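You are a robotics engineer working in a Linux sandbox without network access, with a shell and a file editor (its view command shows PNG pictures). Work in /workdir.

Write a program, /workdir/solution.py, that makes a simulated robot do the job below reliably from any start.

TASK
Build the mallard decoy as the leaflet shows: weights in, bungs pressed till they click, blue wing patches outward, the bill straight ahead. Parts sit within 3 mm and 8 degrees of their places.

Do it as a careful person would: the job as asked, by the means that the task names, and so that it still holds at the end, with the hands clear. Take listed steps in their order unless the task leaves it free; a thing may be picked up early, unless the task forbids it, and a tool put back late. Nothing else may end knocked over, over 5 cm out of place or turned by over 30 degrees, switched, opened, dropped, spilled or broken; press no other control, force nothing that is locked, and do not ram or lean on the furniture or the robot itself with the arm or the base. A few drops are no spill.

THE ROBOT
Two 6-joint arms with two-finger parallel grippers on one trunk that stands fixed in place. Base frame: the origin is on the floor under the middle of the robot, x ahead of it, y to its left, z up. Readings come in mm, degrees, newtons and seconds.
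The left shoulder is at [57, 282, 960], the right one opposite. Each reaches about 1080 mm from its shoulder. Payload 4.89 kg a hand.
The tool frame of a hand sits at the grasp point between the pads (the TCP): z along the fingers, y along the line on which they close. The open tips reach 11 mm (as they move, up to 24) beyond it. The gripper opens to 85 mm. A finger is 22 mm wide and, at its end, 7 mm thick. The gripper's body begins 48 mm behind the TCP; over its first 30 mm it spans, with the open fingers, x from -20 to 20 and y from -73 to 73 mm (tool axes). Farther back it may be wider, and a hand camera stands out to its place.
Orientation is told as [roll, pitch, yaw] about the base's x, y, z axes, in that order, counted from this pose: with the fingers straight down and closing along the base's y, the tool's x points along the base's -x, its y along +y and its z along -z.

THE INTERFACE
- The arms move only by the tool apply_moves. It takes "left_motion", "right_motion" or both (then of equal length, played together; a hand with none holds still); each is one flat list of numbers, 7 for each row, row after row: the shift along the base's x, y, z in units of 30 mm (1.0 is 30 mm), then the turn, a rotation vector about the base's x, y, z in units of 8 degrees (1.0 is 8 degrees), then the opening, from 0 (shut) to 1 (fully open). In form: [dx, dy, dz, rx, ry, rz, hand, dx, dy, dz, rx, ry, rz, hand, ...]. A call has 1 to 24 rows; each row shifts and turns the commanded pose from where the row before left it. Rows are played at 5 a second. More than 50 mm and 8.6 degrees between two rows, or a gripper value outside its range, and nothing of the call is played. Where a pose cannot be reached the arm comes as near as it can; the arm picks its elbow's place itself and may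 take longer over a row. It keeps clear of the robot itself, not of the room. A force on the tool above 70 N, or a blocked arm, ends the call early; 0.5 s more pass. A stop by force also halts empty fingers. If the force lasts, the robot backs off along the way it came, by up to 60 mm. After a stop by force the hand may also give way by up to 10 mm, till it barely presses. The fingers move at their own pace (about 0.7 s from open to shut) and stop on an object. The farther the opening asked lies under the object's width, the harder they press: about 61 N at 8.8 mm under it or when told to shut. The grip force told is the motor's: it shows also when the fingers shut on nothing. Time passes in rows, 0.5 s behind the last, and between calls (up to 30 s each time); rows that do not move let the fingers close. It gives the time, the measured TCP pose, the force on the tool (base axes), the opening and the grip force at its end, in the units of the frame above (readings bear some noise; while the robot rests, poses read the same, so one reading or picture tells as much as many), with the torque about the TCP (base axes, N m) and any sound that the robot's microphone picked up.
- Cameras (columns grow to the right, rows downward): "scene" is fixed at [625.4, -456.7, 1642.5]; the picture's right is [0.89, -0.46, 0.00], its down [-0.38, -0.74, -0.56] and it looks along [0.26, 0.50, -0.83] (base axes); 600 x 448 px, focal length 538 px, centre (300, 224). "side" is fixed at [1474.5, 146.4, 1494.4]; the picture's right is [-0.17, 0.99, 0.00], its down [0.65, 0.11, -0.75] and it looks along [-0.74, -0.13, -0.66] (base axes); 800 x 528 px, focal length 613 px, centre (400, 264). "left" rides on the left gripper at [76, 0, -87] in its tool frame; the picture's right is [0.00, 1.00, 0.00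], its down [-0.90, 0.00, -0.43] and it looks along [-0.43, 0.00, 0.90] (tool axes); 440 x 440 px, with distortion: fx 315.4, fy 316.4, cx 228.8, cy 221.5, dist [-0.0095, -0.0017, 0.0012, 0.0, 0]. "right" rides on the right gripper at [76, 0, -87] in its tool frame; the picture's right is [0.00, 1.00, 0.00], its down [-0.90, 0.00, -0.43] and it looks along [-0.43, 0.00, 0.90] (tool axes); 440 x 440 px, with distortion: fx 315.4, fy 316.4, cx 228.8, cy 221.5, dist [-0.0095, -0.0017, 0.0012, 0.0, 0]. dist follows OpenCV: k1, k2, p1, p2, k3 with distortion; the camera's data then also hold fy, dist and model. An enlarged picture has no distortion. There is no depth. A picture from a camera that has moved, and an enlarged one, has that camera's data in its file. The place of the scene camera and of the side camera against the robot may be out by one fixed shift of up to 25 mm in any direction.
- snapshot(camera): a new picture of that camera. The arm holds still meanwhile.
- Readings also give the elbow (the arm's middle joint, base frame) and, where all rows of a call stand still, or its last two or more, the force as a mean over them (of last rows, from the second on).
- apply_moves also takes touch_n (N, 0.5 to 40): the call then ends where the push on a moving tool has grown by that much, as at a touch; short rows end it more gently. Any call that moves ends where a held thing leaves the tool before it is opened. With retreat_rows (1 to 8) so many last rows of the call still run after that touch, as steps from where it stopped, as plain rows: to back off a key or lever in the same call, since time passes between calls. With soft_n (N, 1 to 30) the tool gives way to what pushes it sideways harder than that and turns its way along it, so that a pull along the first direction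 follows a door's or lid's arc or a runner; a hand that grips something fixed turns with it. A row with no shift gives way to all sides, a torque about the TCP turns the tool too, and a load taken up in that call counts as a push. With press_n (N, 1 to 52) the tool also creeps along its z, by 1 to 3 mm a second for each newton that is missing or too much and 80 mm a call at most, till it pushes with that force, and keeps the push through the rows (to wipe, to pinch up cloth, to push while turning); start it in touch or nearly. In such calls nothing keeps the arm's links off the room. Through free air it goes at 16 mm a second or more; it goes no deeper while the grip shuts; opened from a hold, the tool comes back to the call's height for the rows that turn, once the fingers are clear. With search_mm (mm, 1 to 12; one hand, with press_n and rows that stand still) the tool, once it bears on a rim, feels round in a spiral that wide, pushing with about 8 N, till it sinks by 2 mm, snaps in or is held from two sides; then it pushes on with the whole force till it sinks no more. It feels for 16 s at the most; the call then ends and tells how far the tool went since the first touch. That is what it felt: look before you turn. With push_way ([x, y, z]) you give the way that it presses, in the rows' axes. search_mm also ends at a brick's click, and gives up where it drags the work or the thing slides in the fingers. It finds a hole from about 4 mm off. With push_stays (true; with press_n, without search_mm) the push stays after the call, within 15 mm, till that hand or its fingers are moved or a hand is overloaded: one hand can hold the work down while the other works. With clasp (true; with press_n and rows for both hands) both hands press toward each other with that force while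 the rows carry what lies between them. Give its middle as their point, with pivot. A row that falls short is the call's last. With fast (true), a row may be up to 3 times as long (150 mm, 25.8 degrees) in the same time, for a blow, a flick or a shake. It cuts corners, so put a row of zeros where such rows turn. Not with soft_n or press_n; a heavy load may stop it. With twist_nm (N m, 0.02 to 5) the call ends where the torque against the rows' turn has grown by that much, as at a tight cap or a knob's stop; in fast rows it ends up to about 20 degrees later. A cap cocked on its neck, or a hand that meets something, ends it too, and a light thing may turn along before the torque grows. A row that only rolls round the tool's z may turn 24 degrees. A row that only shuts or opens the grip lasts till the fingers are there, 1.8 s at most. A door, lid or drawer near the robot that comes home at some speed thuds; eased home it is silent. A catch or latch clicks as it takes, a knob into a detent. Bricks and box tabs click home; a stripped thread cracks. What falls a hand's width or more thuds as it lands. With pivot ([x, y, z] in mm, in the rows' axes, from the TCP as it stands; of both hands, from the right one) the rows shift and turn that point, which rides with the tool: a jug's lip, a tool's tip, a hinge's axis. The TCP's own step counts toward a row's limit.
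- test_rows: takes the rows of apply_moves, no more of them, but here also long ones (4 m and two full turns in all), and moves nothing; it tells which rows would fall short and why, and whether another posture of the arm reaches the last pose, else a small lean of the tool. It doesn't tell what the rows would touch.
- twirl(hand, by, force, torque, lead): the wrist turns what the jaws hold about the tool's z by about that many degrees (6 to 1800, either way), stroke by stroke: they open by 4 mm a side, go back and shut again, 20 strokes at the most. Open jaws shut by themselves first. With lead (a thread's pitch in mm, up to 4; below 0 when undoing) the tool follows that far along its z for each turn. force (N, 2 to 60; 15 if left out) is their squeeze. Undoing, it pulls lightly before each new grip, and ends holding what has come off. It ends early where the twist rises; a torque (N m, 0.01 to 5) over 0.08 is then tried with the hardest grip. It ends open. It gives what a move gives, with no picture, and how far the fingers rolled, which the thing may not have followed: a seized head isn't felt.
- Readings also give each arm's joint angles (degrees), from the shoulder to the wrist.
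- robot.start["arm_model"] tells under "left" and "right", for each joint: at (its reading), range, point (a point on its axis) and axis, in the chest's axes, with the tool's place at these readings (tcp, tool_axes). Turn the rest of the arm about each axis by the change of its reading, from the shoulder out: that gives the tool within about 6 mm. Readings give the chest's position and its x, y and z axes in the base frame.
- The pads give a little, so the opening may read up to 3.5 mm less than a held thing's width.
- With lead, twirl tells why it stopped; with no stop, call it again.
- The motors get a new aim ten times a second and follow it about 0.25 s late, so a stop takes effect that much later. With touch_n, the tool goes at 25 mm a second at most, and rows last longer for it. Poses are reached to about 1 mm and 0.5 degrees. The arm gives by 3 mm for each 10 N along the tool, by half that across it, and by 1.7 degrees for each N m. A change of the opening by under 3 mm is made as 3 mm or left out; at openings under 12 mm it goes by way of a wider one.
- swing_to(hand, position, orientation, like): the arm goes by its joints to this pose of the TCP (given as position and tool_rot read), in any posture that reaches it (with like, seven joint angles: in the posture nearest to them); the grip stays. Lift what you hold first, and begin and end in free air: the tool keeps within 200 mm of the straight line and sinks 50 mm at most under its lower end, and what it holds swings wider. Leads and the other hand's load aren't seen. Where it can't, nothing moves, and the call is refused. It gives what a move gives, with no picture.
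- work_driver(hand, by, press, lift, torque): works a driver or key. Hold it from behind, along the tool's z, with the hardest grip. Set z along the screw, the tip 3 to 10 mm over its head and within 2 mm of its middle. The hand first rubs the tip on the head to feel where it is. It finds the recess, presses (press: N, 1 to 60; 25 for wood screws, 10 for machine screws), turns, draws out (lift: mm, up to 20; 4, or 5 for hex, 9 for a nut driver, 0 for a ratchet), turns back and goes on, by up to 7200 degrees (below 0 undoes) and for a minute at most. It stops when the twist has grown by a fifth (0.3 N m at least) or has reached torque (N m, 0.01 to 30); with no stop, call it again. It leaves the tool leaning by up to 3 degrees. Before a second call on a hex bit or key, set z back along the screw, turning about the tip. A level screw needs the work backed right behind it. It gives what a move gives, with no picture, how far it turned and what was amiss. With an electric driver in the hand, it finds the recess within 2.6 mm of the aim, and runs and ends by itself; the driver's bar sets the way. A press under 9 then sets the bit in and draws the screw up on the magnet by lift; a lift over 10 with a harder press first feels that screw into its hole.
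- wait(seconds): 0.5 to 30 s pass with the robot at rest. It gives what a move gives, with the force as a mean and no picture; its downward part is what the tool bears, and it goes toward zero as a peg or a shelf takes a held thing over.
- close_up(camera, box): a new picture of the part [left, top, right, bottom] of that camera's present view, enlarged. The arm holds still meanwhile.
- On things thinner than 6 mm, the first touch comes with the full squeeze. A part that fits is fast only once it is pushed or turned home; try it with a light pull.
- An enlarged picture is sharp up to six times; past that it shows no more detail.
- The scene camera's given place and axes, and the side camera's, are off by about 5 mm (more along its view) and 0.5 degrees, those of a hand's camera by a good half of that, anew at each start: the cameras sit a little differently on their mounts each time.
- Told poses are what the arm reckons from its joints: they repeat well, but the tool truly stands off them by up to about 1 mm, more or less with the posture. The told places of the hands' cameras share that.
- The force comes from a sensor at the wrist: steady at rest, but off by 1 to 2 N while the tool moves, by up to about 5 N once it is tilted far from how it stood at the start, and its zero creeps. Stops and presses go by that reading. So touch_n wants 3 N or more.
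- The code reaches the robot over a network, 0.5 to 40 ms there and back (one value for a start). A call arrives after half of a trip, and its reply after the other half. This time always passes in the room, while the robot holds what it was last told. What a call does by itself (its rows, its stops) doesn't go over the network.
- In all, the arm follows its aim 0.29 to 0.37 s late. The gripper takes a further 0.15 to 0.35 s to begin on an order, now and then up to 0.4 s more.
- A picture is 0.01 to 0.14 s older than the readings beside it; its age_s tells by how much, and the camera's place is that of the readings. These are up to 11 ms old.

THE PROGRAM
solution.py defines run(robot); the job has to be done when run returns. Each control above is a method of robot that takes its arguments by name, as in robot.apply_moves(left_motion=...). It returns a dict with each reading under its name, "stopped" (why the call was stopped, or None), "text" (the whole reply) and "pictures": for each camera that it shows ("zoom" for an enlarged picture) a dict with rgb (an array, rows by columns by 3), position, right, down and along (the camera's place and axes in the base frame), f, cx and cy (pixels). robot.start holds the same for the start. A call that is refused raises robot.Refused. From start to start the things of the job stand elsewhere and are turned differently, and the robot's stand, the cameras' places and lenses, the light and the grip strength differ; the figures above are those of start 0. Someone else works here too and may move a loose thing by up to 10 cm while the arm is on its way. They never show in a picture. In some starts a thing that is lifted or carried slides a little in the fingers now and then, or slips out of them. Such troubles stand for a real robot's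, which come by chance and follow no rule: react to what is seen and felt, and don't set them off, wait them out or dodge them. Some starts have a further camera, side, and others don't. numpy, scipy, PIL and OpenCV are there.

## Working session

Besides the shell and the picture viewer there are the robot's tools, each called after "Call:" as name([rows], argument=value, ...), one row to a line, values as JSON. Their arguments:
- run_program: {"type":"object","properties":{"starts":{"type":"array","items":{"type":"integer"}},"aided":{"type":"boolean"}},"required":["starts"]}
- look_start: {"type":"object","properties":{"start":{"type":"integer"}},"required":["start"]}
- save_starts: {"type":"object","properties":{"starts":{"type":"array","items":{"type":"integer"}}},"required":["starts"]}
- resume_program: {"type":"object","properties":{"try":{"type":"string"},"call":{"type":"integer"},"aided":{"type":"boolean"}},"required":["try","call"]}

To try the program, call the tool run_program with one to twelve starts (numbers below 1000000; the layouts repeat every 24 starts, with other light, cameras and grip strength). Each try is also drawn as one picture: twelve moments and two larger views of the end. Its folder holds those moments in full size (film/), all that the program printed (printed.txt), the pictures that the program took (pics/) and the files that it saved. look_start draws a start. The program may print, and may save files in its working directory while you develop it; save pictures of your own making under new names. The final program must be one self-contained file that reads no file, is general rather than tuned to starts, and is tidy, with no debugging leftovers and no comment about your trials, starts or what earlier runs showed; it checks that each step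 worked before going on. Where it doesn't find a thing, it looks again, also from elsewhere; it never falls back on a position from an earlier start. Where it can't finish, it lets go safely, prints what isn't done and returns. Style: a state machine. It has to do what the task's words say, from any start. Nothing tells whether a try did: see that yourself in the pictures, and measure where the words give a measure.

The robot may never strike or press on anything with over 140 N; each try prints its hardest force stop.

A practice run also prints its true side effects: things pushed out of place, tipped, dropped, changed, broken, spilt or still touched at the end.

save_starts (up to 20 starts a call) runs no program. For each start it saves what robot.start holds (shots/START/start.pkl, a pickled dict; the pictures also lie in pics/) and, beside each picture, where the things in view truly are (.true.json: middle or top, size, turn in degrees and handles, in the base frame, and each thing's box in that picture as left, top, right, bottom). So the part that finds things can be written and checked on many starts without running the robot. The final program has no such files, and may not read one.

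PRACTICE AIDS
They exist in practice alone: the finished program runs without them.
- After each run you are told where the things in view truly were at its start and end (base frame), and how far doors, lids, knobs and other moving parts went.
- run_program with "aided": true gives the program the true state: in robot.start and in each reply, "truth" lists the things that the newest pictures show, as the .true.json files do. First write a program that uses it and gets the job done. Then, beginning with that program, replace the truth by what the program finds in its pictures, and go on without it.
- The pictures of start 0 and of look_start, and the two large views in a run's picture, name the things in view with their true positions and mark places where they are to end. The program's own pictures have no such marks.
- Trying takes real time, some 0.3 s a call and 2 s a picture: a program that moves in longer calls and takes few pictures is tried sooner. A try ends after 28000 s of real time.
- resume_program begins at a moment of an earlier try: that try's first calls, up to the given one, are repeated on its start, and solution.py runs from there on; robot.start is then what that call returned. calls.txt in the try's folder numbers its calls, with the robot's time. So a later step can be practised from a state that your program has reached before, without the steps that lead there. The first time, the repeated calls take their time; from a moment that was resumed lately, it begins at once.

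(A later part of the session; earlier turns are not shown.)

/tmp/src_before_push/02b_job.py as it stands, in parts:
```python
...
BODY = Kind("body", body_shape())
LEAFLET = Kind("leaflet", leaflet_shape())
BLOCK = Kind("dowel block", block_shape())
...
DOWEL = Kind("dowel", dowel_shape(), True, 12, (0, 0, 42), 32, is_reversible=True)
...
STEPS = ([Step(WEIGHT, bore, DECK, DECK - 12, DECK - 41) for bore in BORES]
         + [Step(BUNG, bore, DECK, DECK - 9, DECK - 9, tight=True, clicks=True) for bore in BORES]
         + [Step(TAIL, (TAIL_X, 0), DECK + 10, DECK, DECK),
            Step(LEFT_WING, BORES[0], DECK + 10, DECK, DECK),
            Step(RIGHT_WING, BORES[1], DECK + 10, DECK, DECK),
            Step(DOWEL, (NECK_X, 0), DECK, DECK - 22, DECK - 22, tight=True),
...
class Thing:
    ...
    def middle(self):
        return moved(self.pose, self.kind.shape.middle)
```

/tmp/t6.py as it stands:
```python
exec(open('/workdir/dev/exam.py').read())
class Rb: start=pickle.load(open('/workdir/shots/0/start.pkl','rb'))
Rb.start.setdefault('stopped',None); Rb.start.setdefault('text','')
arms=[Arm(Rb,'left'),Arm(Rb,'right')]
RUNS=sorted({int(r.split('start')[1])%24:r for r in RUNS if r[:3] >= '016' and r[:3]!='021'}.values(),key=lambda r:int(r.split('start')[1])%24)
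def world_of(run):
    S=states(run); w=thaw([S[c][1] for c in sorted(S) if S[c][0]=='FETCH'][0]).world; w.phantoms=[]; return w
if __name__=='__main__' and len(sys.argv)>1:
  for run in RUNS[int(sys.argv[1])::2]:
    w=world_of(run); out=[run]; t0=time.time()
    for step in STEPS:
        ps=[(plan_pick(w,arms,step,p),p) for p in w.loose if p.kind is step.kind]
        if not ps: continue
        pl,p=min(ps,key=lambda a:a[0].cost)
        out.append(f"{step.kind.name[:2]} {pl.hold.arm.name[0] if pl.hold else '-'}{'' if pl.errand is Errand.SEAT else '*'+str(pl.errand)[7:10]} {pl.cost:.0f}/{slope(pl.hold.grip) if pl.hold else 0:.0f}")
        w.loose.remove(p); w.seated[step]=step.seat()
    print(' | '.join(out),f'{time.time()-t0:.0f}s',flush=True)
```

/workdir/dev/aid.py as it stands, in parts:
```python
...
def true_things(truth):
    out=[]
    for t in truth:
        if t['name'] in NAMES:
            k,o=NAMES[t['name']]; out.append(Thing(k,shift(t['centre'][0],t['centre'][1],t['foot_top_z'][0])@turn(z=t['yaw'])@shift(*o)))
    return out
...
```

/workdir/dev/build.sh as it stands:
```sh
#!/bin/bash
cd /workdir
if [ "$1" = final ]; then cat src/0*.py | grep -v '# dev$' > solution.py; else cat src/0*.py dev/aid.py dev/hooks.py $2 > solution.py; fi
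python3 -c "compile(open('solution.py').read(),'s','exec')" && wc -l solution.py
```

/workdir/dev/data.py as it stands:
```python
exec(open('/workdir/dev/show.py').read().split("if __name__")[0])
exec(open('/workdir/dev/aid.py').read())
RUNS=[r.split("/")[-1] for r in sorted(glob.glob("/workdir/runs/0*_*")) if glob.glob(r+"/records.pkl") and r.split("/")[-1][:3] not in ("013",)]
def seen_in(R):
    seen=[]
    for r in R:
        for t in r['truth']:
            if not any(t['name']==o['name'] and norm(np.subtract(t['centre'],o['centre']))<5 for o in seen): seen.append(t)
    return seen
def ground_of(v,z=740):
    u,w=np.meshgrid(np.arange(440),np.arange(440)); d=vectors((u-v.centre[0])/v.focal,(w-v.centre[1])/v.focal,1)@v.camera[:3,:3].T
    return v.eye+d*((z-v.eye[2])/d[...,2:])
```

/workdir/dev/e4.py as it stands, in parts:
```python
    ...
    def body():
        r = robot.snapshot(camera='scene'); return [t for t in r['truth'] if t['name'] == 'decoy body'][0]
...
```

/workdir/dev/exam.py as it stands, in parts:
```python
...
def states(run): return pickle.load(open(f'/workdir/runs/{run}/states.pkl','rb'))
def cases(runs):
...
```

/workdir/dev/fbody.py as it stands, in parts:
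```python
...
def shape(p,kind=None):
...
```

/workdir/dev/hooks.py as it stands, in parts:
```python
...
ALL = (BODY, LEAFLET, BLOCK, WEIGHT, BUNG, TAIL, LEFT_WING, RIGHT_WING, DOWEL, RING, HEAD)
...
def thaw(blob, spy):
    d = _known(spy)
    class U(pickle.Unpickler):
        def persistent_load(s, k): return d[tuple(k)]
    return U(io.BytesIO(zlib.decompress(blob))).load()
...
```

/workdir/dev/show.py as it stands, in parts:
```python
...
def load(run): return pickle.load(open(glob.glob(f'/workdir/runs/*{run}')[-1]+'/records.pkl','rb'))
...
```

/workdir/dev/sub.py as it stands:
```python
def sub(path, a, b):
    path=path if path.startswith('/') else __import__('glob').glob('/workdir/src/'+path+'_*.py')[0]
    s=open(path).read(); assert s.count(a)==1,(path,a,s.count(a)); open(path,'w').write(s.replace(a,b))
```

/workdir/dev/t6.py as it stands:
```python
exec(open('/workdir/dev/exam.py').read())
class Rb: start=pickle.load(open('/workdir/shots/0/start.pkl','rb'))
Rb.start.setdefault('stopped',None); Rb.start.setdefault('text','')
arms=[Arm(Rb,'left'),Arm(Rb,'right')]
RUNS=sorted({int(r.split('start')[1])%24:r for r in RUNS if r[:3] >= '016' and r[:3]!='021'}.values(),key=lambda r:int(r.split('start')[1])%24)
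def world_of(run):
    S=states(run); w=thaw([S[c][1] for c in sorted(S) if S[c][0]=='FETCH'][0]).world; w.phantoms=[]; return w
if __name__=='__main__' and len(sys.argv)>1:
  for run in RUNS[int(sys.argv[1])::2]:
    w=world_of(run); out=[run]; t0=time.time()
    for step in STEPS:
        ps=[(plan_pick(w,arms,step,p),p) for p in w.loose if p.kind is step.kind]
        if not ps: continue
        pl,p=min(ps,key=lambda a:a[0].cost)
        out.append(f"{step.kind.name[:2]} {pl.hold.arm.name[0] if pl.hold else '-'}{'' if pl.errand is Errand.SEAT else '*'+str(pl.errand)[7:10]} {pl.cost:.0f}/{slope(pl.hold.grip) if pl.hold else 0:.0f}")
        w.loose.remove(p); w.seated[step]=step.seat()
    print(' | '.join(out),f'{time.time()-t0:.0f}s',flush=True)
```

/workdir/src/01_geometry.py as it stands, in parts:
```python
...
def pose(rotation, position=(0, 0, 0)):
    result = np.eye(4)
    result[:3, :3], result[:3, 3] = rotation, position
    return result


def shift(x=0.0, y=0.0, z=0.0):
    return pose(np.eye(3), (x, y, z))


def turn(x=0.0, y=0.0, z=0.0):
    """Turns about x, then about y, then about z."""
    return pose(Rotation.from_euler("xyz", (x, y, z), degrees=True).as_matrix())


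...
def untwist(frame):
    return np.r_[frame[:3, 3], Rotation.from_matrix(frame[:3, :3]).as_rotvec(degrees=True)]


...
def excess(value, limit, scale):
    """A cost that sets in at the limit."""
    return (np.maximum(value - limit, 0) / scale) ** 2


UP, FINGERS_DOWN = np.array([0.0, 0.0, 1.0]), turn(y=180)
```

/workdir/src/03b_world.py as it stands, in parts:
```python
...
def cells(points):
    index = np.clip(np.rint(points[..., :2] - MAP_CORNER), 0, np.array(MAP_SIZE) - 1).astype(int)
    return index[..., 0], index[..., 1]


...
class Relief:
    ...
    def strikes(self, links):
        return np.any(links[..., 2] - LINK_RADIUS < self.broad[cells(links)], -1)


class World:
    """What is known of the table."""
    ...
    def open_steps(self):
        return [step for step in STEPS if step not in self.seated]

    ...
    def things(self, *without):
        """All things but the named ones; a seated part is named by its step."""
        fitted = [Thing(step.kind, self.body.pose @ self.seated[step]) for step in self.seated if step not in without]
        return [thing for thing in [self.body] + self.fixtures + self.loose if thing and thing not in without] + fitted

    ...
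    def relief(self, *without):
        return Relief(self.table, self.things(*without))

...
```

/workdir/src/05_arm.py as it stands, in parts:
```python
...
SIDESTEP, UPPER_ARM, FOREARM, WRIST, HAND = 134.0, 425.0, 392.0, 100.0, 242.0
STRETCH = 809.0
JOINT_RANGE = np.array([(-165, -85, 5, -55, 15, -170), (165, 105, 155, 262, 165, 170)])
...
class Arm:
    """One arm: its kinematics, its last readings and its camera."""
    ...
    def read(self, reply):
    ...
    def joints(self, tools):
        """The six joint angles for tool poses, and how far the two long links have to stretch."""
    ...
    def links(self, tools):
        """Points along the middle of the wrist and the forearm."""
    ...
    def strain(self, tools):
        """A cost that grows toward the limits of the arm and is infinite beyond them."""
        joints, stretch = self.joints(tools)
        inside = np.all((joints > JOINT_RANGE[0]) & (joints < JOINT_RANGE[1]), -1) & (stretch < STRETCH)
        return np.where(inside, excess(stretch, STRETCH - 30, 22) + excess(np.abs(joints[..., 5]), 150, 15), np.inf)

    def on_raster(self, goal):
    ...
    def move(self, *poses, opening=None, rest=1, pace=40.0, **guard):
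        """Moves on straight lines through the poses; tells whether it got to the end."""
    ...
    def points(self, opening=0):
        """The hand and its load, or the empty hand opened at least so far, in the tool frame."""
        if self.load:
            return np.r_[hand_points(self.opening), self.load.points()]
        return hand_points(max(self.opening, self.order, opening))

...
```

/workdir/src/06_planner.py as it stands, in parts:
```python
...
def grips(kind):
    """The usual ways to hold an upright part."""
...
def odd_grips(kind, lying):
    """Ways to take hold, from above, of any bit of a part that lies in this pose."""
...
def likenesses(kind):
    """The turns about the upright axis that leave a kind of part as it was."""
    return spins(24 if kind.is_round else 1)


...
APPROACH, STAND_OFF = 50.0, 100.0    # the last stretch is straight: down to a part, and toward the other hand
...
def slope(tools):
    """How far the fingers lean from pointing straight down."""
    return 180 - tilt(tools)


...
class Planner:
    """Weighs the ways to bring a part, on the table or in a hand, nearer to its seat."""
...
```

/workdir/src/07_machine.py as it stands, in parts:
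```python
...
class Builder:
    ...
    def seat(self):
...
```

```bash
cd /workdir; cat > /tmp/p.py <<'E'
exec(open('/tmp/t6.py').read())
ims=[]
for run,want in (('023_start21','PUSH'),('023_start115','SURVEY')):
    S=states(run); c=[c for c in sorted(S) if S[c][0]==want and c>60][0]
    b=thaw(S[c][1]); w=b.world; step=w.open_steps()[0]
    part=[p for p in w.loose if p.kind is step.kind][0]
    print(run,c,untwist(part.pose),untwist(w.body.pose),[untwist(f.pose) for f in w.fixtures])
    r=w.relief()
    im=np.clip((r.tight-740)*2.5,0,255).astype(np.uint8); im=cv2.cvtColor(im,cv2.COLOR_GRAY2BGR); im[cells(part.points())]=(0,0,255)
    ims.append(cv2.resize(im[200:850,350:1150][::-1,::-1],None,fx=1,fy=1))
    P=Planner(w,b.arms,step,part,part.pose); print('taking',P.taking.shape,P.taking.min())
    for name,ch,st in (('usual',grips(part.kind),part.pose@likenesses(part.kind)),('odd',odd_grips(part.kind,part.pose),part.pose[None])):
        tools=st[:,None]@ch.tools
        rel=w.relief(part)
        for a in b.arms:
            strain=np.isfinite(a.strain(tools)); strike=~rel.strikes(a.links(tools)); on=np.isfinite(a.strain(shift(z=APPROACH)@tools))
            print(name,a.name,tools.shape,'max slope',slope(tools).max().round(),'reach',strain.sum(),'nostrike',(strain&strike).sum(),'onward',(strain&strike&on).sum(), 'min slope reach', slope(tools[strain&on]).min() if (strain&on).any() else None, 'min stretch',a.joints(tools)[1].min())
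cv2.imwrite('/tmp/m.png',np.hstack(ims))
E
OMP_NUM_THREADS=1 python3 /tmp/p.py; grep -a -A2 "FETCH ring" runs/020_start19/log.txt | head; grep -a -B3 "FETCH ring" runs/020_start19/log.txt | head
```

```text
023_start21 175 [1091.02 -249.98  740.2    -0.     -0.   -110.75] [883.07 111.92 740.2   -0.    -0.   115.24] [array([1182.14,   94.64,  740.2 ,    0.  ,    0.  ,   -9.1 ]), array([705.5 , -96.61, 740.2 ,  -0.  ,  -0.  , -97.44])]
taking (2, 1, 1) inf
usual left (1, 236, 4, 4) max slope 46.0 reach 0 nostrike 0 onward 0 min slope reach None min stretch 1064.8712935161404
usual right (1, 236, 4, 4) max slope 46.0 reach 0 nostrike 0 onward 0 min slope reach None min stretch 811.8569504904616
odd left (1, 4650, 4, 4) max slope 46.0 reach 0 nostrike 0 onward 0 min slope reach None min stretch 1052.591769347189
odd right (1, 4650, 4, 4) max slope 46.0 reach 0 nostrike 0 onward 0 min slope reach None min stretch 822.6889185343649
023_start115 203 [1009.68  -45.83  739.1     0.      0.     93.75] [874.29   7.24 739.39  -0.     0.   -89.63] [array([1206.35,   63.34,  739.1 ,    0.  ,    0.  ,   -1.08]), array([ 704.55, -129.56,  739.1 ,   -0.  ,   -0.  ,  -97.2 ])]
taking (2, 1, 1) inf
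usual left (24, 37, 4, 4) max slope 45.0 reach 20 nostrike 7 onward 7 min slope reach 40.00000000000003 min stretch 795.3626558721983
usual right (24, 37, 4, 4) max slope 45.0 reach 77 nostrike 77 onward 77 min slope reach 30.00000000000003 min stretch 757.868585157336
odd left (1, 7228, 4, 4) max slope 45.0 reach 121 nostrike 14 onward 14 min slope reach 45.00000000000003 min stretch 788.7387597597077
odd right (1, 7228, 4, 4) max slope 45.0 reach 761 nostrike 740 onward 740 min slope reach 30.00000000000003 min stretch 752.1240274738002
== FETCH ring   [call 491 t 1178.6 cpu 205]
    #183 fetch: 0.99 n 483 [-0.56 -0.95  0.47 -0.01  0.   -0.  ]
== GRASP ring   [call 495 t 1191.0 cpu 206]
--
== FETCH ring   [call 509 t 1216.6 cpu 222]
    #190 fetch: 1.00 n 482 [ 0.22 -0.06  1.07 -0.01  0.01 -0.  ]
== GRASP ring   [call 511 t 1237.6 cpu 222]
--
== FETCH ring   [call 550 t 1330.7 cpu 245]
    #205 fetch: 0.97 n 388 [-0.52 -0.09  0.18  0.16  0.12 -0.  ]
== PLAN dowel   [call 491 t 1178.6 cpu 205]
== PLAN dowel   [call 491 t 1178.6 cpu 205]
    plan right Errand.SEAT cost 17.2 part [1010.23  -45.3   740.88   -0.     -0.   -152.22] grip [ 8.51  1.79 27.66 -4.89 29.98 -1.31]
== FETCH ring   [call 491 t 1178.6 cpu 205]
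--
    TRUTH ring d1 t0/0
== PLAN ring   [call 509 t 1216.6 cpu 220]
    plan right Errand.SEAT cost 13.7 part [1011.22  -27.24  740.4     0.35   -0.39  -63.56] grip [ -0.    -3.6   25.75  23.51  23.51 -87.75]
== FETCH ring   [call 509 t 1216.6 cpu 222]
--
```

View /tmp/m.png

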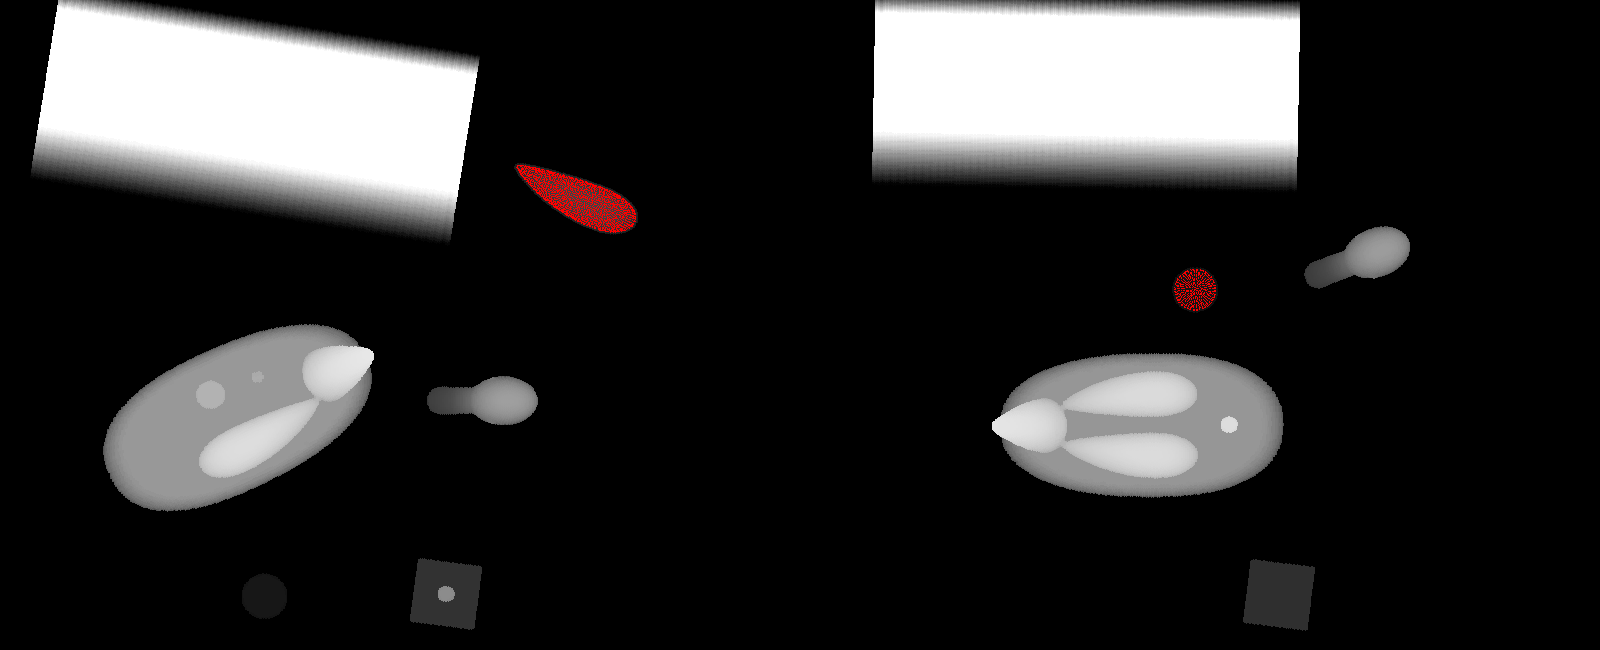

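```bash
cd /workdir; ls shots | tr '\n' ' '; cat dev/aid.py; grep -al "SEEK_BODY" runs/*/log.txt runs/*/printed.txt; grep -a -A40 "== FETCH head" runs/023_start113/log.txt | cut -c1-210 | grep -av "load\|PLAN" | head -60
```

```text
0 1 10 11 12 13 14 15 16 17 18 19 2 3 4 5 6 7 8 9 NAMES={'decoy body':(BODY,(0,0,0)),'dowel block':(BLOCK,(0,0,0)),'ballast weight':(WEIGHT,(0,0,0)),'wooden bung':(BUNG,(0,0,0)),'decoy tail':(TAIL,(17.7,0,0)),'left wing':(LEFT_WING,(26.92,.33,0)),'right wing':(RIGHT_WING,(26.92,-.33,0)),'neck dowel':(DOWEL,(0,0,0)),'neck ring':(RING,(0,0,0)),'decoy head':(HEAD,(-30,0,0))}
def true_things(truth):
    out=[]
    for t in truth:
        if t['name'] in NAMES:
            k,o=NAMES[t['name']]; out.append(Thing(k,shift(t['centre'][0],t['centre'][1],t['foot_top_z'][0])@turn(z=t['yaw'])@shift(*o)))
    return out
def true_leaflet(truth,ground):
    for t in truth:
        if t['name']=='decoy leaflet':
            P=vectors(*np.meshgrid(np.arange(MAP_SIZE[0])+MAP_CORNER[0],np.arange(MAP_SIZE[1])+MAP_CORNER[1],indexing='ij'),0)
            L=moved(inv(shift(*t['centre'][:2])@turn(z=t['yaw']+90)),P.reshape(-1,3)).reshape(P.shape)
            ground+=np.where(np.abs(L[...,1])<205,np.clip((L[...,0]+85)*2.7,0,270),0).astype(np.float32)
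runs/018_start11/log.txt
runs/018_start11/printed.txt
== FETCH head   [call 237 t 457.6 cpu 49]
    #101 fetch: 0.97 n 200 [ 0.88 -1.69 -0.21  0.01 -0.03 -1.16]
== GRASP head   [call 242 t 475.5 cpu 49]
    at grasp: off [ 0.53 -0.5  -0.08  0.04  0.33  0.04] force [0.4 0.  0.9] None
    shut: 44.7 of 44.4 force [ 1.  -0.3  3.2] [ 0.7  -0.56 -0.57 -0.14  0.31 -0.12]
== CARRY head   [call 245 t 482.9 cpu 49]
    carry Errand.SEAT cost 3.1
== ALIGN head   [call 249 t 497.6 cpu 50]
    #104 body 4: 0.70 n 122 [-2.5  -2.56 -0.42 -0.    0.   -0.86] z 740.5
    align off 82.60 0.55
    #106 body 1: 0.42 n 24 [-0.06  0.13  0.    0.   -0.   -0.01] z 740.5
    align off 0.78 0.42
== SEAT head   [call 252 t 500.8 cpu 50]
    over: [ 0.06  0.36 30.95 -0.31 -0.31 -0.32]
    seat: stopped in row 6 (right hand): the force on the tool changed by as much as was asked; the commanded pose now lies on the row's line, as far along as the tool got height 25.46 want 9.0 F [2.5 0.5 1.3]
    press 12: F [ 1.8  0.  11.6] z 873.7 above floor inf None
    settle from [-0.43  0.94 25.43 -0.2   0.08 -0.44]
    settle from [ 0.3   0.3  25.56 -0.21  0.49 -0.09]
    settle from [ 1.33  0.61 25.53  0.06  0.17 -0.08]
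    seated at [-0.53 -0.4  25.97  0.03  0.22 -0.07]
== CARRY head   [call 266 t 518.6 cpu 51]
```

Call:
save_starts(starts=[16,17,18,19,20,21,22,23])

```text
shots/16: start.pkl, pics/000_scene.true.json, pics/000_right.true.json, pics/000_left.true.json, pics/000_side.true.json
shots/17: start.pkl, pics/000_scene.true.json, pics/000_right.true.json, pics/000_left.true.json, pics/000_side.true.json
shots/18: start.pkl, pics/000_scene.true.json, pics/000_right.true.json, pics/000_left.true.json, pics/000_side.true.json
shots/19: start.pkl, pics/000_scene.true.json, pics/000_right.true.json, pics/000_left.true.json, pics/000_side.true.json
shots/20: start.pkl, pics/000_scene.true.json, pics/000_right.true.json, pics/000_left.true.json, pics/000_side.true.json
shots/21: start.pkl, pics/000_scene.true.json, pics/000_right.true.json, pics/000_left.true.json, pics/000_side.true.json
shots/22: start.pkl, pics/000_scene.true.json, pics/000_right.true.json, pics/000_left.true.json, pics/000_side.true.json
shots/23: start.pkl, pics/000_scene.true.json, pics/000_right.true.json, pics/000_left.true.json, pics/000_side.true.json
```

```bash
cd /workdir; grep -a -A140 "== FETCH head" runs/023_start113/log.txt | cut -c1-190 | grep -av "PLAN" | tail -n +22 | grep -a "==\|over:\|seat:\|settle\|search\|seated at\|body\|load 0.5" | head -70; grep -a -B2 -A3 "== CHECK dowel\|== CHECK ring" runs/023_start113/log.txt | cut -c1-170;  grep -a -B6 -A12 "== SEEK_BODY" runs/018_start11/log.txt | cut -c1-170 | head -30
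```

```text
    over: [ 0.06  0.36 30.95 -0.31 -0.31 -0.32]
    seat: stopped in row 6 (right hand): the force on the tool changed by as much as was asked; the commanded pose now lies on the row's line, as far along as the tool got height 25.46 want 
    load 0.5: 0.82 n 183 [ 0.05 -0.05 -0.12 -0.13 -0.46  0.09]
    settle from [-0.43  0.94 25.43 -0.2   0.08 -0.44]
    load 0.5: 0.85 n 182 [ 0.07  0.01 -0.09 -0.07 -0.3  -0.08]
    settle from [ 0.3   0.3  25.56 -0.21  0.49 -0.09]
    load 0.5: 0.81 n 183 [ 0.07  0.01 -0.02  0.15 -0.16  0.17]
    settle from [ 1.33  0.61 25.53  0.06  0.17 -0.08]
    seated at [-0.53 -0.4  25.97  0.03  0.22 -0.07]
== CARRY head   [call 266 t 518.6 cpu 51]
    load 0.5: 0.84 n 180 [ 0.02  0.05  0.02  0.03 -0.12 -0.03]
== ALIGN head   [call 268 t 521.6 cpu 52]
    load 0.5: 0.83 n 173 [ 0.09  0.01 -0.09 -0.07 -0.16  0.  ]
    #112 body 4: 0.65 n 175 [ 0.31  0.95 -1.7  -0.   -0.   -0.4 ] z 738.8
    load 0.5: 0.77 n 182 [ 0.02  0.    0.01  0.05 -0.01  0.05]
    #114 body 1: 0.57 n 21 [ 0.42  0.02  0.01  0.   -0.   -0.  ] z 738.8
== SEAT head   [call 271 t 524.8 cpu 53]
    over: [-0.07  0.63 31.12  0.1   0.   -0.2 ]
    seat: stopped in row 5 (right hand): the force on the tool changed by as much as was asked; the commanded pose now lies on the row's line, as far along as the tool got height 27.52 want 
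    search: F [1.1 2.4 6. ] None ['the right tool went since the first touch: [2.3, -1.5, -0.8]']
    load 0.5: 0.54 n 179 [ 0.06  0.03  0.1  -0.43 -0.63  0.11]
    seated at [ 0.45  2.09 27.36 -0.42  3.79 -0.22]
== CARRY head   [call 279 t 553.8 cpu 53]
    load 0.5: 0.82 n 184 [-0.05  0.01  0.1   0.03  0.05  0.01]
== ALIGN head   [call 281 t 557.0 cpu 54]
    load 0.5: 0.78 n 179 [ 0.03 -0.1  -0.14 -0.12  0.03  0.07]
    #118 body 4: 0.68 n 167 [ 0.33  0.49 -0.65 -0.   -0.    0.19] z 738.1
    load 0.5: 0.82 n 187 [ 0.    0.09  0.07 -0.01 -0.04 -0.15]
    #120 body 1: 0.28 n 18 [ 0.52 -0.33  0.02 -0.   -0.   -0.  ] z 738.1
== SEAT head   [call 284 t 560.1 cpu 55]
    over: [-0.67  0.27 31.29 -0.12  0.32  0.19]
    seat: stopped in row 4 (right hand): the force on the tool changed by as much as was asked; the commanded pose now lies on the row's line, as far along as the tool got height 28.09 want 
    search: F [4.2 2.3 6.6] None ['the right tool went since the first touch: [0.5, -3.3, -0.6]']
    load 0.5: 0.49 n 183 [-0.02  0.1   0.1  -0.14 -0.3   0.4 ]
    seated at [ 0.51 -2.44 28.84 -2.22  4.35  0.53]
== CARRY head   [call 292 t 588.8 cpu 55]
    load 0.5: 0.86 n 177 [ 0.02  0.   -0.07 -0.   -0.   -0.02]
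== ALIGN head   [call 294 t 591.6 cpu 56]
    load 0.5: 0.85 n 171 [ 0.11 -0.08 -0.03  0.08 -0.07  0.3 ]
    #124 body 4: 0.71 n 123 [ 0.11 -0.15 -0.2   0.    0.    0.06] z 737.9
    load 0.5: 0.87 n 181 [-0.06  0.08  0.01 -0.07  0.07 -0.27]
    #126 body 1: 0.95 n 20 [ 1.13 -0.01 -0.03 -0.   -0.   -0.06] z 737.9
== SEAT head   [call 297 t 594.7 cpu 56]
    over: [-0.06  0.75 31.52  0.04  0.28  0.29]
    seat: stopped in row 4 (right hand): the force on the tool changed by as much as was asked; the commanded pose now lies on the row's line, as far along as the tool got height 28.72 want 
    search: F [2.8 1.2 2.2] stopped in row 4 (right hand): it sank and bears again, or is held from two sides; the commanded pose is now the measured one ['the right tool went since the firs
    load 0.5: 0.74 n 178 [-0.12  0.14  0.23 -0.45 -0.65  0.07]
    seated at [ 1.92  1.46 10.59 -0.1   2.6   0.06]
== CHECK head   [call 306 t 614.5 cpu 56]
    #128 body 1.5: 0.75 n 83 [ 1.22 -0.35 -0.09 -0.    0.   -0.03] z 737.8
== INSPECT head   [call 307 t 614.5 cpu 57]
    #130 body 2: 0.93 n 310 [ 0.69  0.94  1.92  0.    0.   -0.08] z 739.8
    #135 body 2: 0.84 n 247 [-1.14  0.18  0.11 -0.    0.   -0.04] z 739.9
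== FINISH head   [call 313 t 633.8 cpu 58]
    press 32: F [ 0.6 -0.6 22.8] z 833.4 above floor -0.1 None
    seated at [  0.53   0.67 -22.08   0.54  -0.48  74.81]
== CHECK dowel   [call 214 t 414.9 cpu 44]
    #89 body 1.5: 0.70 n 162 [-0.04 -0.52 -0.12  0.    0.    0.13] z 737.3
    #90 seated: 0.87 n 112 [ 0.21  0.29  0.92 -1.02  0.67 -0.  ]
== PLAN dowel   [call 215 t 414.9 cpu 44]
--
    #97 load
    seated at [ 0.79  0.28  0.01  0.16 -0.29 29.76]
== CHECK ring   [call 236 t 457.6 cpu 46]
    #98 body 1.5: 0.54 n 204 [ 0.85  0.64  0.39 -0.    0.    0.57] z 740.9
    #99 seated: 0.83 n 86 [ 0.14 -0.07 -0.28 -0.4   0.31  0.  ]
    #100 seated: 0.87 n 289 [-0.07 -0.39 -0.07  0.2  -0.22  0.  ]
== ALIGN ring   [call 241 t 445.5 cpu 45]
    load 0.5: 0.73 n 295 [ 0.03 -0.01 -0.05  0.02 -0.2  -0.04]
    load 3: 0.73 n 294 [ 0.09 -0.01 -0.15  0.17 -0.13  0.27]
    load 6: 0.73 n 294 [ 0.09 -0.01 -0.15  0.24 -0.12  0.45]
    #91 load
    #92 body 4: 0.27 n 238 [ 3.25 -1.35  0.51 -0.    0.   -0.05] z 739.7
== SEEK_BODY ring   [call 242 t 445.5 cpu 46]
    look around [np.float64(24.2)]
    #93 seek
    #94 seek
    #95 seek
    body found q 0.67 support 0.76 n 1493 at [865.79  62.18 739.89   0.     0.     0.89] from [864.82  62.87 739.63   0.     0.     0.46]
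== CARRY ring   [call 248 t 460.0 cpu 48]
    load 0.5: 0.92 n 370 [-0.02  0.01  0.07 -0.04  0.28 -0.08]
    #96 load
    carry Errand.SEAT cost 1.1
== ALIGN ring   [call 251 t 467.9 cpu 48]
    load 0.5: 0.78 n 295 [-0.02  0.   -0.03 -0.16 -0.35  0.19]
    load 3: 0.78 n 295 [-0.04 -0.01  0.   -0.13 -0.4   0.47]
```

```bash
cd /workdir; cat > dev/layouts.py <<'E'
import json
exec(open('/workdir/dev/exam.py').read())
class Rb: start=pickle.load(open('/workdir/shots/0/start.pkl','rb'))
Rb.start.setdefault('stopped',None); Rb.start.setdefault('text','')
arms=[Arm(Rb,'left'),Arm(Rb,'right')]
def truth_of(n):
    seen=[]
    for f in sorted(glob.glob(f'/workdir/shots/{n}/pics/*.true.json')):
        d=json.load(open(f)); d=d if isinstance(d,list) else d.get('things',d)
        for t in d:
            if 'centre' in t and not any(t['name']==o['name'] and norm(np.subtract(t['centre'],o['centre']))<5 for o in seen): seen.append(t)
    return seen
def true_world(n):
    T=truth_of(n); w=World(); things=true_things(T)
    w.body=[t for t in things if t.kind is BODY][0]; w.fixtures=[t for t in things if t.kind is BLOCK]
    w.loose=[t for t in things if t.kind not in (BODY,BLOCK)]
    for t in T:
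        if t['name']=='decoy leaflet': w.fixtures.append(Thing(LEAFLET,shift(*t['centre'][:2],740)@turn(z=t['yaw']+90)))
    return w
E
cat > /tmp/l.py <<'E'
exec(open('/workdir/dev/layouts.py').read())
from scipy.spatial import cKDTree
print([t for t in truth_of(19) if 'leaflet' in t['name']], [t for t in truth_of(21) if 'leaflet' in t['name']])
import collections; P=collections.defaultdict(list)
for n in range(24):
    w=true_world(n); out=[]
    al=[w.body]+w.loose+w.fixtures
    for p in w.loose:
        if p.kind is DOWEL: continue
        gb=cKDTree(w.body.points()[:,:2]).query(p.points()[::5,:2])[0].min()
        go=min(cKDTree(o.points()[::3,:2]).query(p.points()[::5,:2])[0].min() for o in al if o is not p and o is not w.body)
        m=p.middle(); P[p.kind.name].append((*m[:2],gb,go,min(norm(m-(57,s*282,960)) for s in (1,-1)),m[1]-w.body.pose[1,3]))
    print(n,len(w.loose),len(w.fixtures),untwist(w.body.pose)[[0,1,5]].round(),[ (f.kind.name[:2],untwist(f.pose)[[0,1,5]].round()) for f in w.fixtures])
for k,v in P.items():
    v=np.array(v); print(k,len(v),'min',v.min(0).round(),'max',v.max(0).round(),'x sorted',np.sort(v[:,0])[-6:].round(),'gap',np.sort(v[:,2])[:6].round())
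E
OMP_NUM_THREADS=1 python3 /tmp/l.py
```

```text
[] []
0 10 1 [875. 189.  91.] [('do', array([716., -67., -89.]))]
1 10 0 [ 913. -126.  -98.] []
2 10 1 [867. 105. -81.] [('do', array([680.,   3., -74.]))]
3 10 1 [870. -17. -90.] [('do', array([ 709., -224.,  -64.]))]
4 10 1 [915. -84. -65.] [('do', array([ 668., -118.,  -95.]))]
5 10 1 [854.   1. -94.] [('do', array([ 702., -149.,  -91.]))]
6 10 1 [906.  92.  92.] [('do', array([ 778., -132.,  -83.]))]
7 10 1 [867.  93. -89.] [('do', array([ 699.,  -35., -120.]))]
8 10 1 [858.  80.  81.] [('do', array([694., -23., -87.]))]
9 10 1 [850. -76.  81.] [('do', array([ 696., -216., -104.]))]
10 10 1 [921.   4.  89.] [('do', array([718., -93., -96.]))]
11 10 1 [852.  62.   4.] [('do', array([ 719.,  -74., -105.]))]
12 10 1 [ 915.  104. -114.] [('do', array([686., -31., -87.]))]
13 10 1 [ 936.   62. -104.] [('do', array([ 743.,   20., -109.]))]
14 10 0 [ 827.   32. -168.] []
15 10 0 [928. 102. 104.] []
16 10 1 [916. -97. -98.] [('do', array([ 693., -162., -102.]))]
17 10 1 [885. -31. -69.] [('do', array([ 700., -204., -105.]))]
18 10 1 [ 911.  -58. -115.] [('do', array([ 708., -195.,  -59.]))]
19 10 0 [874.  10. -90.] []
20 10 1 [829. 118. -92.] [('do', array([ 778., -162., -109.]))]
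21 10 1 [883. 112. 115.] [('do', array([706., -96., -99.]))]
22 10 1 [945.  24.  95.] [('do', array([ 684., -165.,  -96.]))]
23 10 1 [870.  33. -90.] [('do', array([703., -34., -81.]))]
weight 48 min [ 640.  -96.   29.   23.  631. -194.] max [1085.  439.  314.  162. 1049.  418.] x sorted [ 967.  972. 1006. 1015. 1026. 1085.] gap [29. 39. 40. 61. 64. 65.]
left wing 24 min [ 675. -433.   88.   30.  652. -450.] max [987.   8. 342. 116. 981.  66.] x sorted [759. 770. 790. 803. 851. 987.] gap [ 88.  99. 100. 123. 126. 150.]
right wing 24 min [ 719. -486.   39.   32.  695. -430.] max [1100. -124.  303.  169. 1065. -194.] x sorted [ 900.  907.  919.  921.  934. 1100.] gap [39. 42. 60. 63. 69. 71.]
tail 24 min [716.  28.  29.  26. 713. -65.] max [998. 406. 269. 202. 996. 391.] x sorted [950. 961. 986. 988. 993. 998.] gap [29. 35. 35. 40. 63. 65.]
ring 24 min [ 665. -132.   32.   25.  645. -156.] max [1022.  374.  259.  135. 1006.  376.] x sorted [ 893.  900.  903.  917. 1010. 1022.] gap [32. 48. 57. 65. 71. 80.]
head 24 min [ 682. -457.   32.   25.  654. -481.] max [1087.   75.  306.  189. 1051.   71.] x sorted [ 989.  991. 1040. 1043. 1057. 1087.] gap [32. 37. 46. 54. 61. 63.]
bung 48 min [ 647. -146.   27.   25.  648. -220.] max [1020.  462.  324.  194. 1002.  421.] x sorted [ 917.  933.  951.  965. 1001. 1020.] gap [27. 50. 52. 55. 55. 58.]
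```

```bash
cd /workdir; cat > dev/x6.py <<'E'
def run(robot):
    a = Arm(robot, 'right')
    print(robot.start['arm_model']['right'])
    for lean in (35, 50):
        base = shift(950, -250, 930) @ turn(y=-lean) @ FINGERS_DOWN
        a.move(shift(700, -300, 1050) @ turn(y=-lean) @ FINGERS_DOWN, base, rest=2)
        for want in (795, 805, 809, 811, 813, 814.5, 816):
            dx = min(np.arange(0, 300, 1.0), key=lambda d: abs(a.joints(shift(x=d) @ base)[1] - want))
            goal = shift(x=dx) @ base; t = a.reply['time_s']
            a.move(goal, pace=10, rest=2)
            print(lean, want, goal[:3, 3], np.round(untwist(inv(goal) @ a.pose), 1), a.stopped, a.reply['right_joint angles'], np.round(a.joints(goal)[0], 1), round(a.reply['time_s'] - t, 1), [l for l in a.reply['text'].splitlines() if not l.startswith(('left', 'right', 'chest', 'time'))])
        a.move(base)
E
dev/build.sh dev dev/x6.py
```

```text
2379 solution.py
```

Call:
run_program(starts=[7], aided=true)

```text
start 7: the program ran to its end; ended at 34 s after 18 calls; force stops 0; side effects: none; picture: runs/025_start7/film.png
truly, at the start (base frame, mm): decoy body middle [867.0, 93.0, 775.0], turned -89.0 degrees; ballast weight middle [689.0, 209.0, 755.0], turned 5.0 degrees; left wing middle [722.0, -186.0, 754.0], turned 142.0 degrees; ballast weight middle [760.0, 72.0, 755.0], turned -179.0 degrees; right wing middle [763.0, -337.0, 754.0], turned 59.0 degrees; decoy tail middle [998.0, 28.0, 756.0], turned -44.0 degrees; neck dowel middle [699.0, -35.0, 771.0], turned -120.0 degrees; neck ring middle [903.0, 329.0, 744.0], turned 15.0 degrees; decoy head middle [975.0, -111.0, 772.0], turned -148.0 degrees; wooden bung middle [887.0, 459.0, 749.0], turned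 146.0 degrees; wooden bung middle [793.0, 338.0, 749.0], turned 36.0 degrees; dowel block middle [699.0, -35.0, 750.0], turned -120.0 degrees
truly, at the end (base frame, mm): decoy body middle [867.0, 93.0, 775.0], turned -89.0 degrees; ballast weight middle [689.0, 209.0, 755.0], turned 5.0 degrees; left wing middle [722.0, -186.0, 754.0], turned 142.0 degrees; ballast weight middle [760.0, 72.0, 755.0], turned -179.0 degrees; right wing middle [763.0, -337.0, 754.0], turned 59.0 degrees; decoy tail middle [998.0, 28.0, 756.0], turned -44.0 degrees; neck dowel middle [699.0, -35.0, 771.0], turned -120.0 degrees; neck ring middle [903.0, 329.0, 744.0], turned 15.0 degrees; decoy head middle [975.0, -111.0, 772.0], turned -148.0 degrees; wooden bung middle [887.0, 459.0, 749.0], turned 146.0 degrees; wooden bung middle [793.0, 338.0, 749.0], turned 36.0 degrees; dowel block middle [699.0, -35.0, 750.0], turned -120.0 degrees; linseed oil can middle [1260.0, -470.0, 777.0], turned 14.0 degrees
[535.8, -235.6, 300.2], [635.2, -225.2, 200.1]], 'axis': [[0.0, 0.0, 1.0], [-0.1039, 0.9946, 0.0], [0.0, 0.0, 0.0], [-0.1039, 0.9946, 0.0], [0.1039, -0.9946, 0.0], [-0.9946, -0.1039, 0.0001], [-0.0001, -0.0002, -1.0]], 'slides': [False, False, False, False, False, False, False], 'tcp': [635.2, -225.2, 58.1], 'tool_axes': [[-1.0, 0.0009, 0.0001], [0.0009, 1.0, -0.0002], [-0.0001, -0.0002, -1.0]]}
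35 795 [1062. -250.  930.] [-0.4  0.9  0.  -0.1 -0.1 -0.2] None [2.4, 69.3, 0.0, 26.5, 130.9, 91.3, 1.8] [  2.4  69.3  26.5 130.7  91.4   2. ] 3.5 []
35 805 [1072. -250.  930.] [ 0.5 -0.5  0.  -0.1 -0.1 -0.2] None [2.3, 72.4, 0.0, 20.3, 127.8, 91.3, 1.7] [  2.4  72.7  19.5 127.2  91.3   1.9] 1.5 []
35 809 [1076. -250.  930.] [ 0.4 -0.5 -0.4 -0.1 -0.1 -0.2] None [2.3, 74.0, 0.0, 16.9, 126.0, 91.3, 1.7] [  2.3  74.5  16.  125.4  91.3   1.9] 1.2 []
35 811 [1078. -250.  930.] [-0.1 -0.3 -0.2 -0.1 -0.1 -0.2] None [2.3, 75.1, 0.0, 14.6, 124.9, 91.3, 1.7] [  2.3  75.5  13.8 124.3  91.3   1.9] 1.3 []
35 813 [1080. -250.  930.] [-0.1 -0.4 -0.1 -0.1 -0.1 -0.2] None [2.3, 76.4, 0.0, 12.0, 123.5, 91.3, 1.7] [  2.3  76.7  11.3 123.   91.3   1.9] 1.2 []
35 814.5 [1081. -250.  930.] [-0.4 -0.6  0.3 -0.1 -0.1 -0.2] None [2.3, 77.4, 0.0, 10.0, 122.5, 91.3, 1.7] [  2.3  77.5   9.8 122.2  91.3   1.9] 1.3 []
35 816 [1083. -250.  930.] [ 0.3  0.4  0.  -0.1 -0.1 -0.2] None [2.3, 79.1, 0.0, 6.5, 120.7, 91.3, 1.8] [  2.3  79.5   5.7 120.1  91.3   1.9] 1.2 []
50 795 [1097. -250.  930.] [-1.1  0.7 -0.1  0.  -0.  -0.1] None [2.5, 73.9, 0.0, 26.1, 150.1, 91.9, 1.5] [  2.4  73.7  26.5 150.3  91.8   1.6] 4.1 []
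50 805 [1107. -250.  930.] [ 0.7 -0.4 -0.5  0.  -0.  -0.1] None [2.4, 76.8, 0.0, 20.4, 147.1, 91.8, 1.4] [  2.4  77.1  19.6 146.7  91.8   1.5] 1.2 []
50 809 [1111. -250.  930.] [-0.1 -0.6  0.3  0.  -0.  -0.1] None [2.3, 78.9, 0.0, 15.9, 144.8, 91.8, 1.4] [  2.4  78.9  16.  144.8  91.8   1.5] 1.3 []
50 811 [1113. -250.  930.] [ 0.   0.5  0.1  0.  -0.  -0.1] None [2.4, 79.9, 0.0, 13.8, 143.8, 91.9, 1.4] [  2.4  79.9  13.8 143.7  91.8   1.5] 1.2 []
50 813 [1115. -250.  930.] [ 0.2  0.8  0.6  0.  -0.  -0.1] None [2.4, 81.4, 0.0, 10.9, 142.3, 91.9, 1.4] [  2.4  81.1  11.3 142.4  91.8   1.5] 1.3 []
50 814.5 [1116. -250.  930.] [-0.2 -0.7  0.2  0.  -0.1 -0.1] None [2.3, 81.9, 0.0, 9.8, 141.7, 91.8, 1.4] [  2.4  81.9   9.8 141.6  91.8   1.5] 1.2 []
50 816 [1118. -250.  930.] [ 0.1  0.4 -0.2  0.  -0.1 -0.1] None [2.4, 83.7, 0.0, 6.1, 139.8, 91.8, 1.4] [  2.4  83.9   5.6 139.4  91.8   1.5] 1.2 []
```

```bash
cd /workdir; sed -i "s/if r\[:3\] >= '016' and r\[:3\]!='021'/if r[:3] >= '016' and r[:3] not in ('021','024','025')/" /tmp/t6.py; cp /tmp/t6.py dev/t6.py; cat > dev/mkfar.py <<'E'
import sys; sys.argv=sys.argv[:1]
exec(open('/workdir/dev/t6.py').read())
from scipy.spatial import cKDTree
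L={}
for run in RUNS:
    w=world_of(run); n=int(run.split('start')[1])%24
    L[n]=[(t.kind.name,shift(z=740-w.table)@t.pose) for t in w.things()]
print(sorted(L),[len(v) for v in L.values()])
pickle.dump(L,open('/workdir/dev/worlds.pkl','wb'))
rng=np.random.default_rng(0); cases=[]
YR={'weight':(-100,440),'bung':(-150,460),'tail':(20,410),'ring':(-135,380),'left wing':(-440,10),'right wing':(-490,-120),'head':(-460,80)}
for name,yr in YR.items():
    kind=ALL[name]; k=0
    while k<60:
        n=int(rng.choice(sorted(L))); T=[Thing(ALL[a],p) for a,p in L[n]]
        T.remove([t for t in T if t.kind is kind][0])
        xy=np.r_[rng.uniform(930,1105),rng.uniform(*yr)]; R=turn(z=rng.uniform(0,360))
        p=Thing(kind,shift(*xy,740)@R@shift(*-kind.shape.middle*(1,1,0)))
        if min(norm(p.middle()-(57,s*282,960)) for s in (1,-1))>1070: continue
        pts=p.points()[::5,:2]
        if min(cKDTree(o.points()[::3,:2]).query(pts)[0].min() for o in T)<26: continue
        cases.append((n,name,p.pose)); k+=1
pickle.dump(cases,open('/workdir/dev/far.pkl','wb'))
E
OMP_NUM_THREADS=1 python3 dev/mkfar.py
cat > dev/far.py <<'E'
import sys; ARG=sys.argv[1:]; sys.argv=sys.argv[:1]
exec(open('/workdir/dev/layouts.py').read())
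L=pickle.load(open('/workdir/dev/worlds.pkl','rb')); FAR=pickle.load(open('/workdir/dev/far.pkl','rb'))
def layout(n):
    w=World(); T=[Thing(ALL[a],p) for a,p in L[n]]
    w.body=[t for t in T if t.kind is BODY][0]; w.fixtures=[t for t in T if t.kind in (BLOCK,LEAFLET)]; w.loose=[t for t in T if t.kind not in (BODY,BLOCK,LEAFLET)]
    return w
def case(i,early=False):
    n,name,where=FAR[i]; w=layout(n); kind=ALL[name]
    part=[t for t in w.loose if t.kind is kind][0]; part.pose=where
    step=[s for s in STEPS if s.kind is kind][-1]
    for s in [] if early else STEPS[:STEPS.index(step)]:
        w.loose.remove([p for p in w.loose if p.kind is s.kind and p is not part][0]); w.seated[s]=s.seat()
    return w,step,part
if __name__=='__main__' and ARG:
    todo=eval(ARG[1]) if len(ARG)>1 else range(len(FAR)); bad=[]
    for i in list(todo)[int(ARG[0])::2]:
        w,step,part=case(i)
        if np.isinf(Planner(w,arms,step,part,part.pose).taking.min()): bad.append(i)
    print(bad)
E
time (for k in 0 1; do OMP_NUM_THREADS=1 python3 dev/far.py $k > /tmp/far$k.txt 2>&1 & done; wait); cat /tmp/far?.txt
```

```text
[0, 1, 2, 3, 4, 5, 6, 7, 8, 9, 10, 11, 12, 13, 14, 15, 16, 17, 18, 19, 20, 21, 22, 23] [13, 13, 13, 13, 13, 13, 13, 13, 13, 13, 13, 13, 13, 13, 13, 13, 13, 13, 13, 13, 13, 13, 13, 13]
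[134, 150, 208, 226, 244, 256, 280, 336, 356]
[95, 101, 109, 151, 165, 193, 223, 225, 249, 275, 289, 329, 333, 351, 357]
real	1m19.691s
user	2m18.722s
sys	0m7.622s
```

```bash
cd /workdir; cat > /tmp/e4.py <<'E'
exec(open('/workdir/dev/sub.py').read())
sub('05','STRETCH = 809.0','STRETCH = 814.5')
sub('05','''        return np.where(inside, excess(stretch, STRETCH - 30, 22) + excess(np.abs(joints[..., 5]), 150, 15), np.inf)
''','''        cost = excess(stretch, STRETCH - 35, 22) + excess(stretch, STRETCH - 6, 2)
        return np.where(inside, cost + excess(np.abs(joints[..., 5]), 150, 15), np.inf)
''')
E
python3 /tmp/e4.py; dev/build.sh dev; cat > /tmp/f2.py <<'E'
import sys; A=sys.argv[1:]; sys.argv=sys.argv[:1]
exec(open('/workdir/dev/far.py').read())
BAD=sorted([134, 150, 208, 226, 244, 256, 280, 336, 356,95, 101, 109, 151, 165, 193, 223, 225, 249, 275, 289, 329, 333, 351, 357]) if not A else eval(A[0])
ims=[];left=[]
for i in BAD:
    w,step,part=case(i); t=Planner(w,arms,step,part,part.pose).taking.min()
    if np.isfinite(t): print(i,part.kind.name,'ok',round(t,1)); continue
    w2,_,p2=case(i,True); e=Planner(w2,arms,step,p2,p2.pose).taking.min()
    tools=part.pose@grips(part.kind).tools
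    print(i,part.kind.name,part.middle().round(),'early',round(e,1),'stretch',min(a.joints((part.pose@likenesses(part.kind))[:,None]@grips(part.kind).tools)[1].min() for a in arms).round()); left.append(i)
    r=w.relief(); im=np.clip((r.tight-740)*2.5,0,255).astype(np.uint8); im=cv2.cvtColor(im,cv2.COLOR_GRAY2BGR); im[cells(part.points())]=(0,0,255)
    y=int(part.middle()[1]+800); im=cv2.resize(im[300:760,y-230:y+230][::-1,::-1],(300,300)); cv2.putText(im,f'{i}',(2,290),0,0.6,(0,255,255)); ims.append(im)
print(left)
ims+=[0*ims[0]]*(-len(ims)%5); cv2.imwrite("/tmp/m.png",np.vstack([np.hstack(ims[i:i+5]) for i in range(0,len(ims),5)]))
E
OMP_NUM_THREADS=1 python3 /tmp/f2.py
```

```text
2368 solution.py
95 bung [1061.  -50.  750.] early inf stretch 804.0
101 bung [1044.   17.  750.] early inf stretch 799.0
109 bung [1067.   16.  750.] early inf stretch 822.0
134 tail ok 37.3
150 tail [1080.  198.  756.] early inf stretch 819.0
151 tail [1073.   73.  756.] early inf stretch 820.0
165 tail [1025.  107.  756.] early inf stretch 820.0
193 ring [987.  30. 744.] early 3.5 stretch 742.0
208 ring ok 12.2
223 ring [1005.   40.  744.] early 11.1 stretch 756.0
225 ring [1070.  -71.  744.] early inf stretch 806.0
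226 ring ok 14.6
244 left wing [1100. -383.  753.] early inf stretch 816.0
249 left wing [1046. -394.  753.] early inf stretch 816.0
256 left wing [1063. -330.  753.] early inf stretch 828.0
275 left wing [1094. -234.  753.] early inf stretch 818.0
280 left wing ok 28.7
289 left wing [1084. -204.  753.] early inf stretch 855.0
329 right wing [1081. -359.  753.] early inf stretch 825.0
333 right wing [1063. -307.  753.] early inf stretch 838.0
336 right wing [1035. -236.  753.] early inf stretch 815.0
351 right wing [1094. -417.  753.] early inf stretch 877.0
356 right wing [1075. -203.  753.] early inf stretch 858.0
357 right wing [1102. -212.  753.] early inf stretch 848.0
[95, 101, 109, 150, 151, 165, 193, 223, 225, 244, 249, 256, 275, 289, 329, 333, 336, 351, 356, 357]
```

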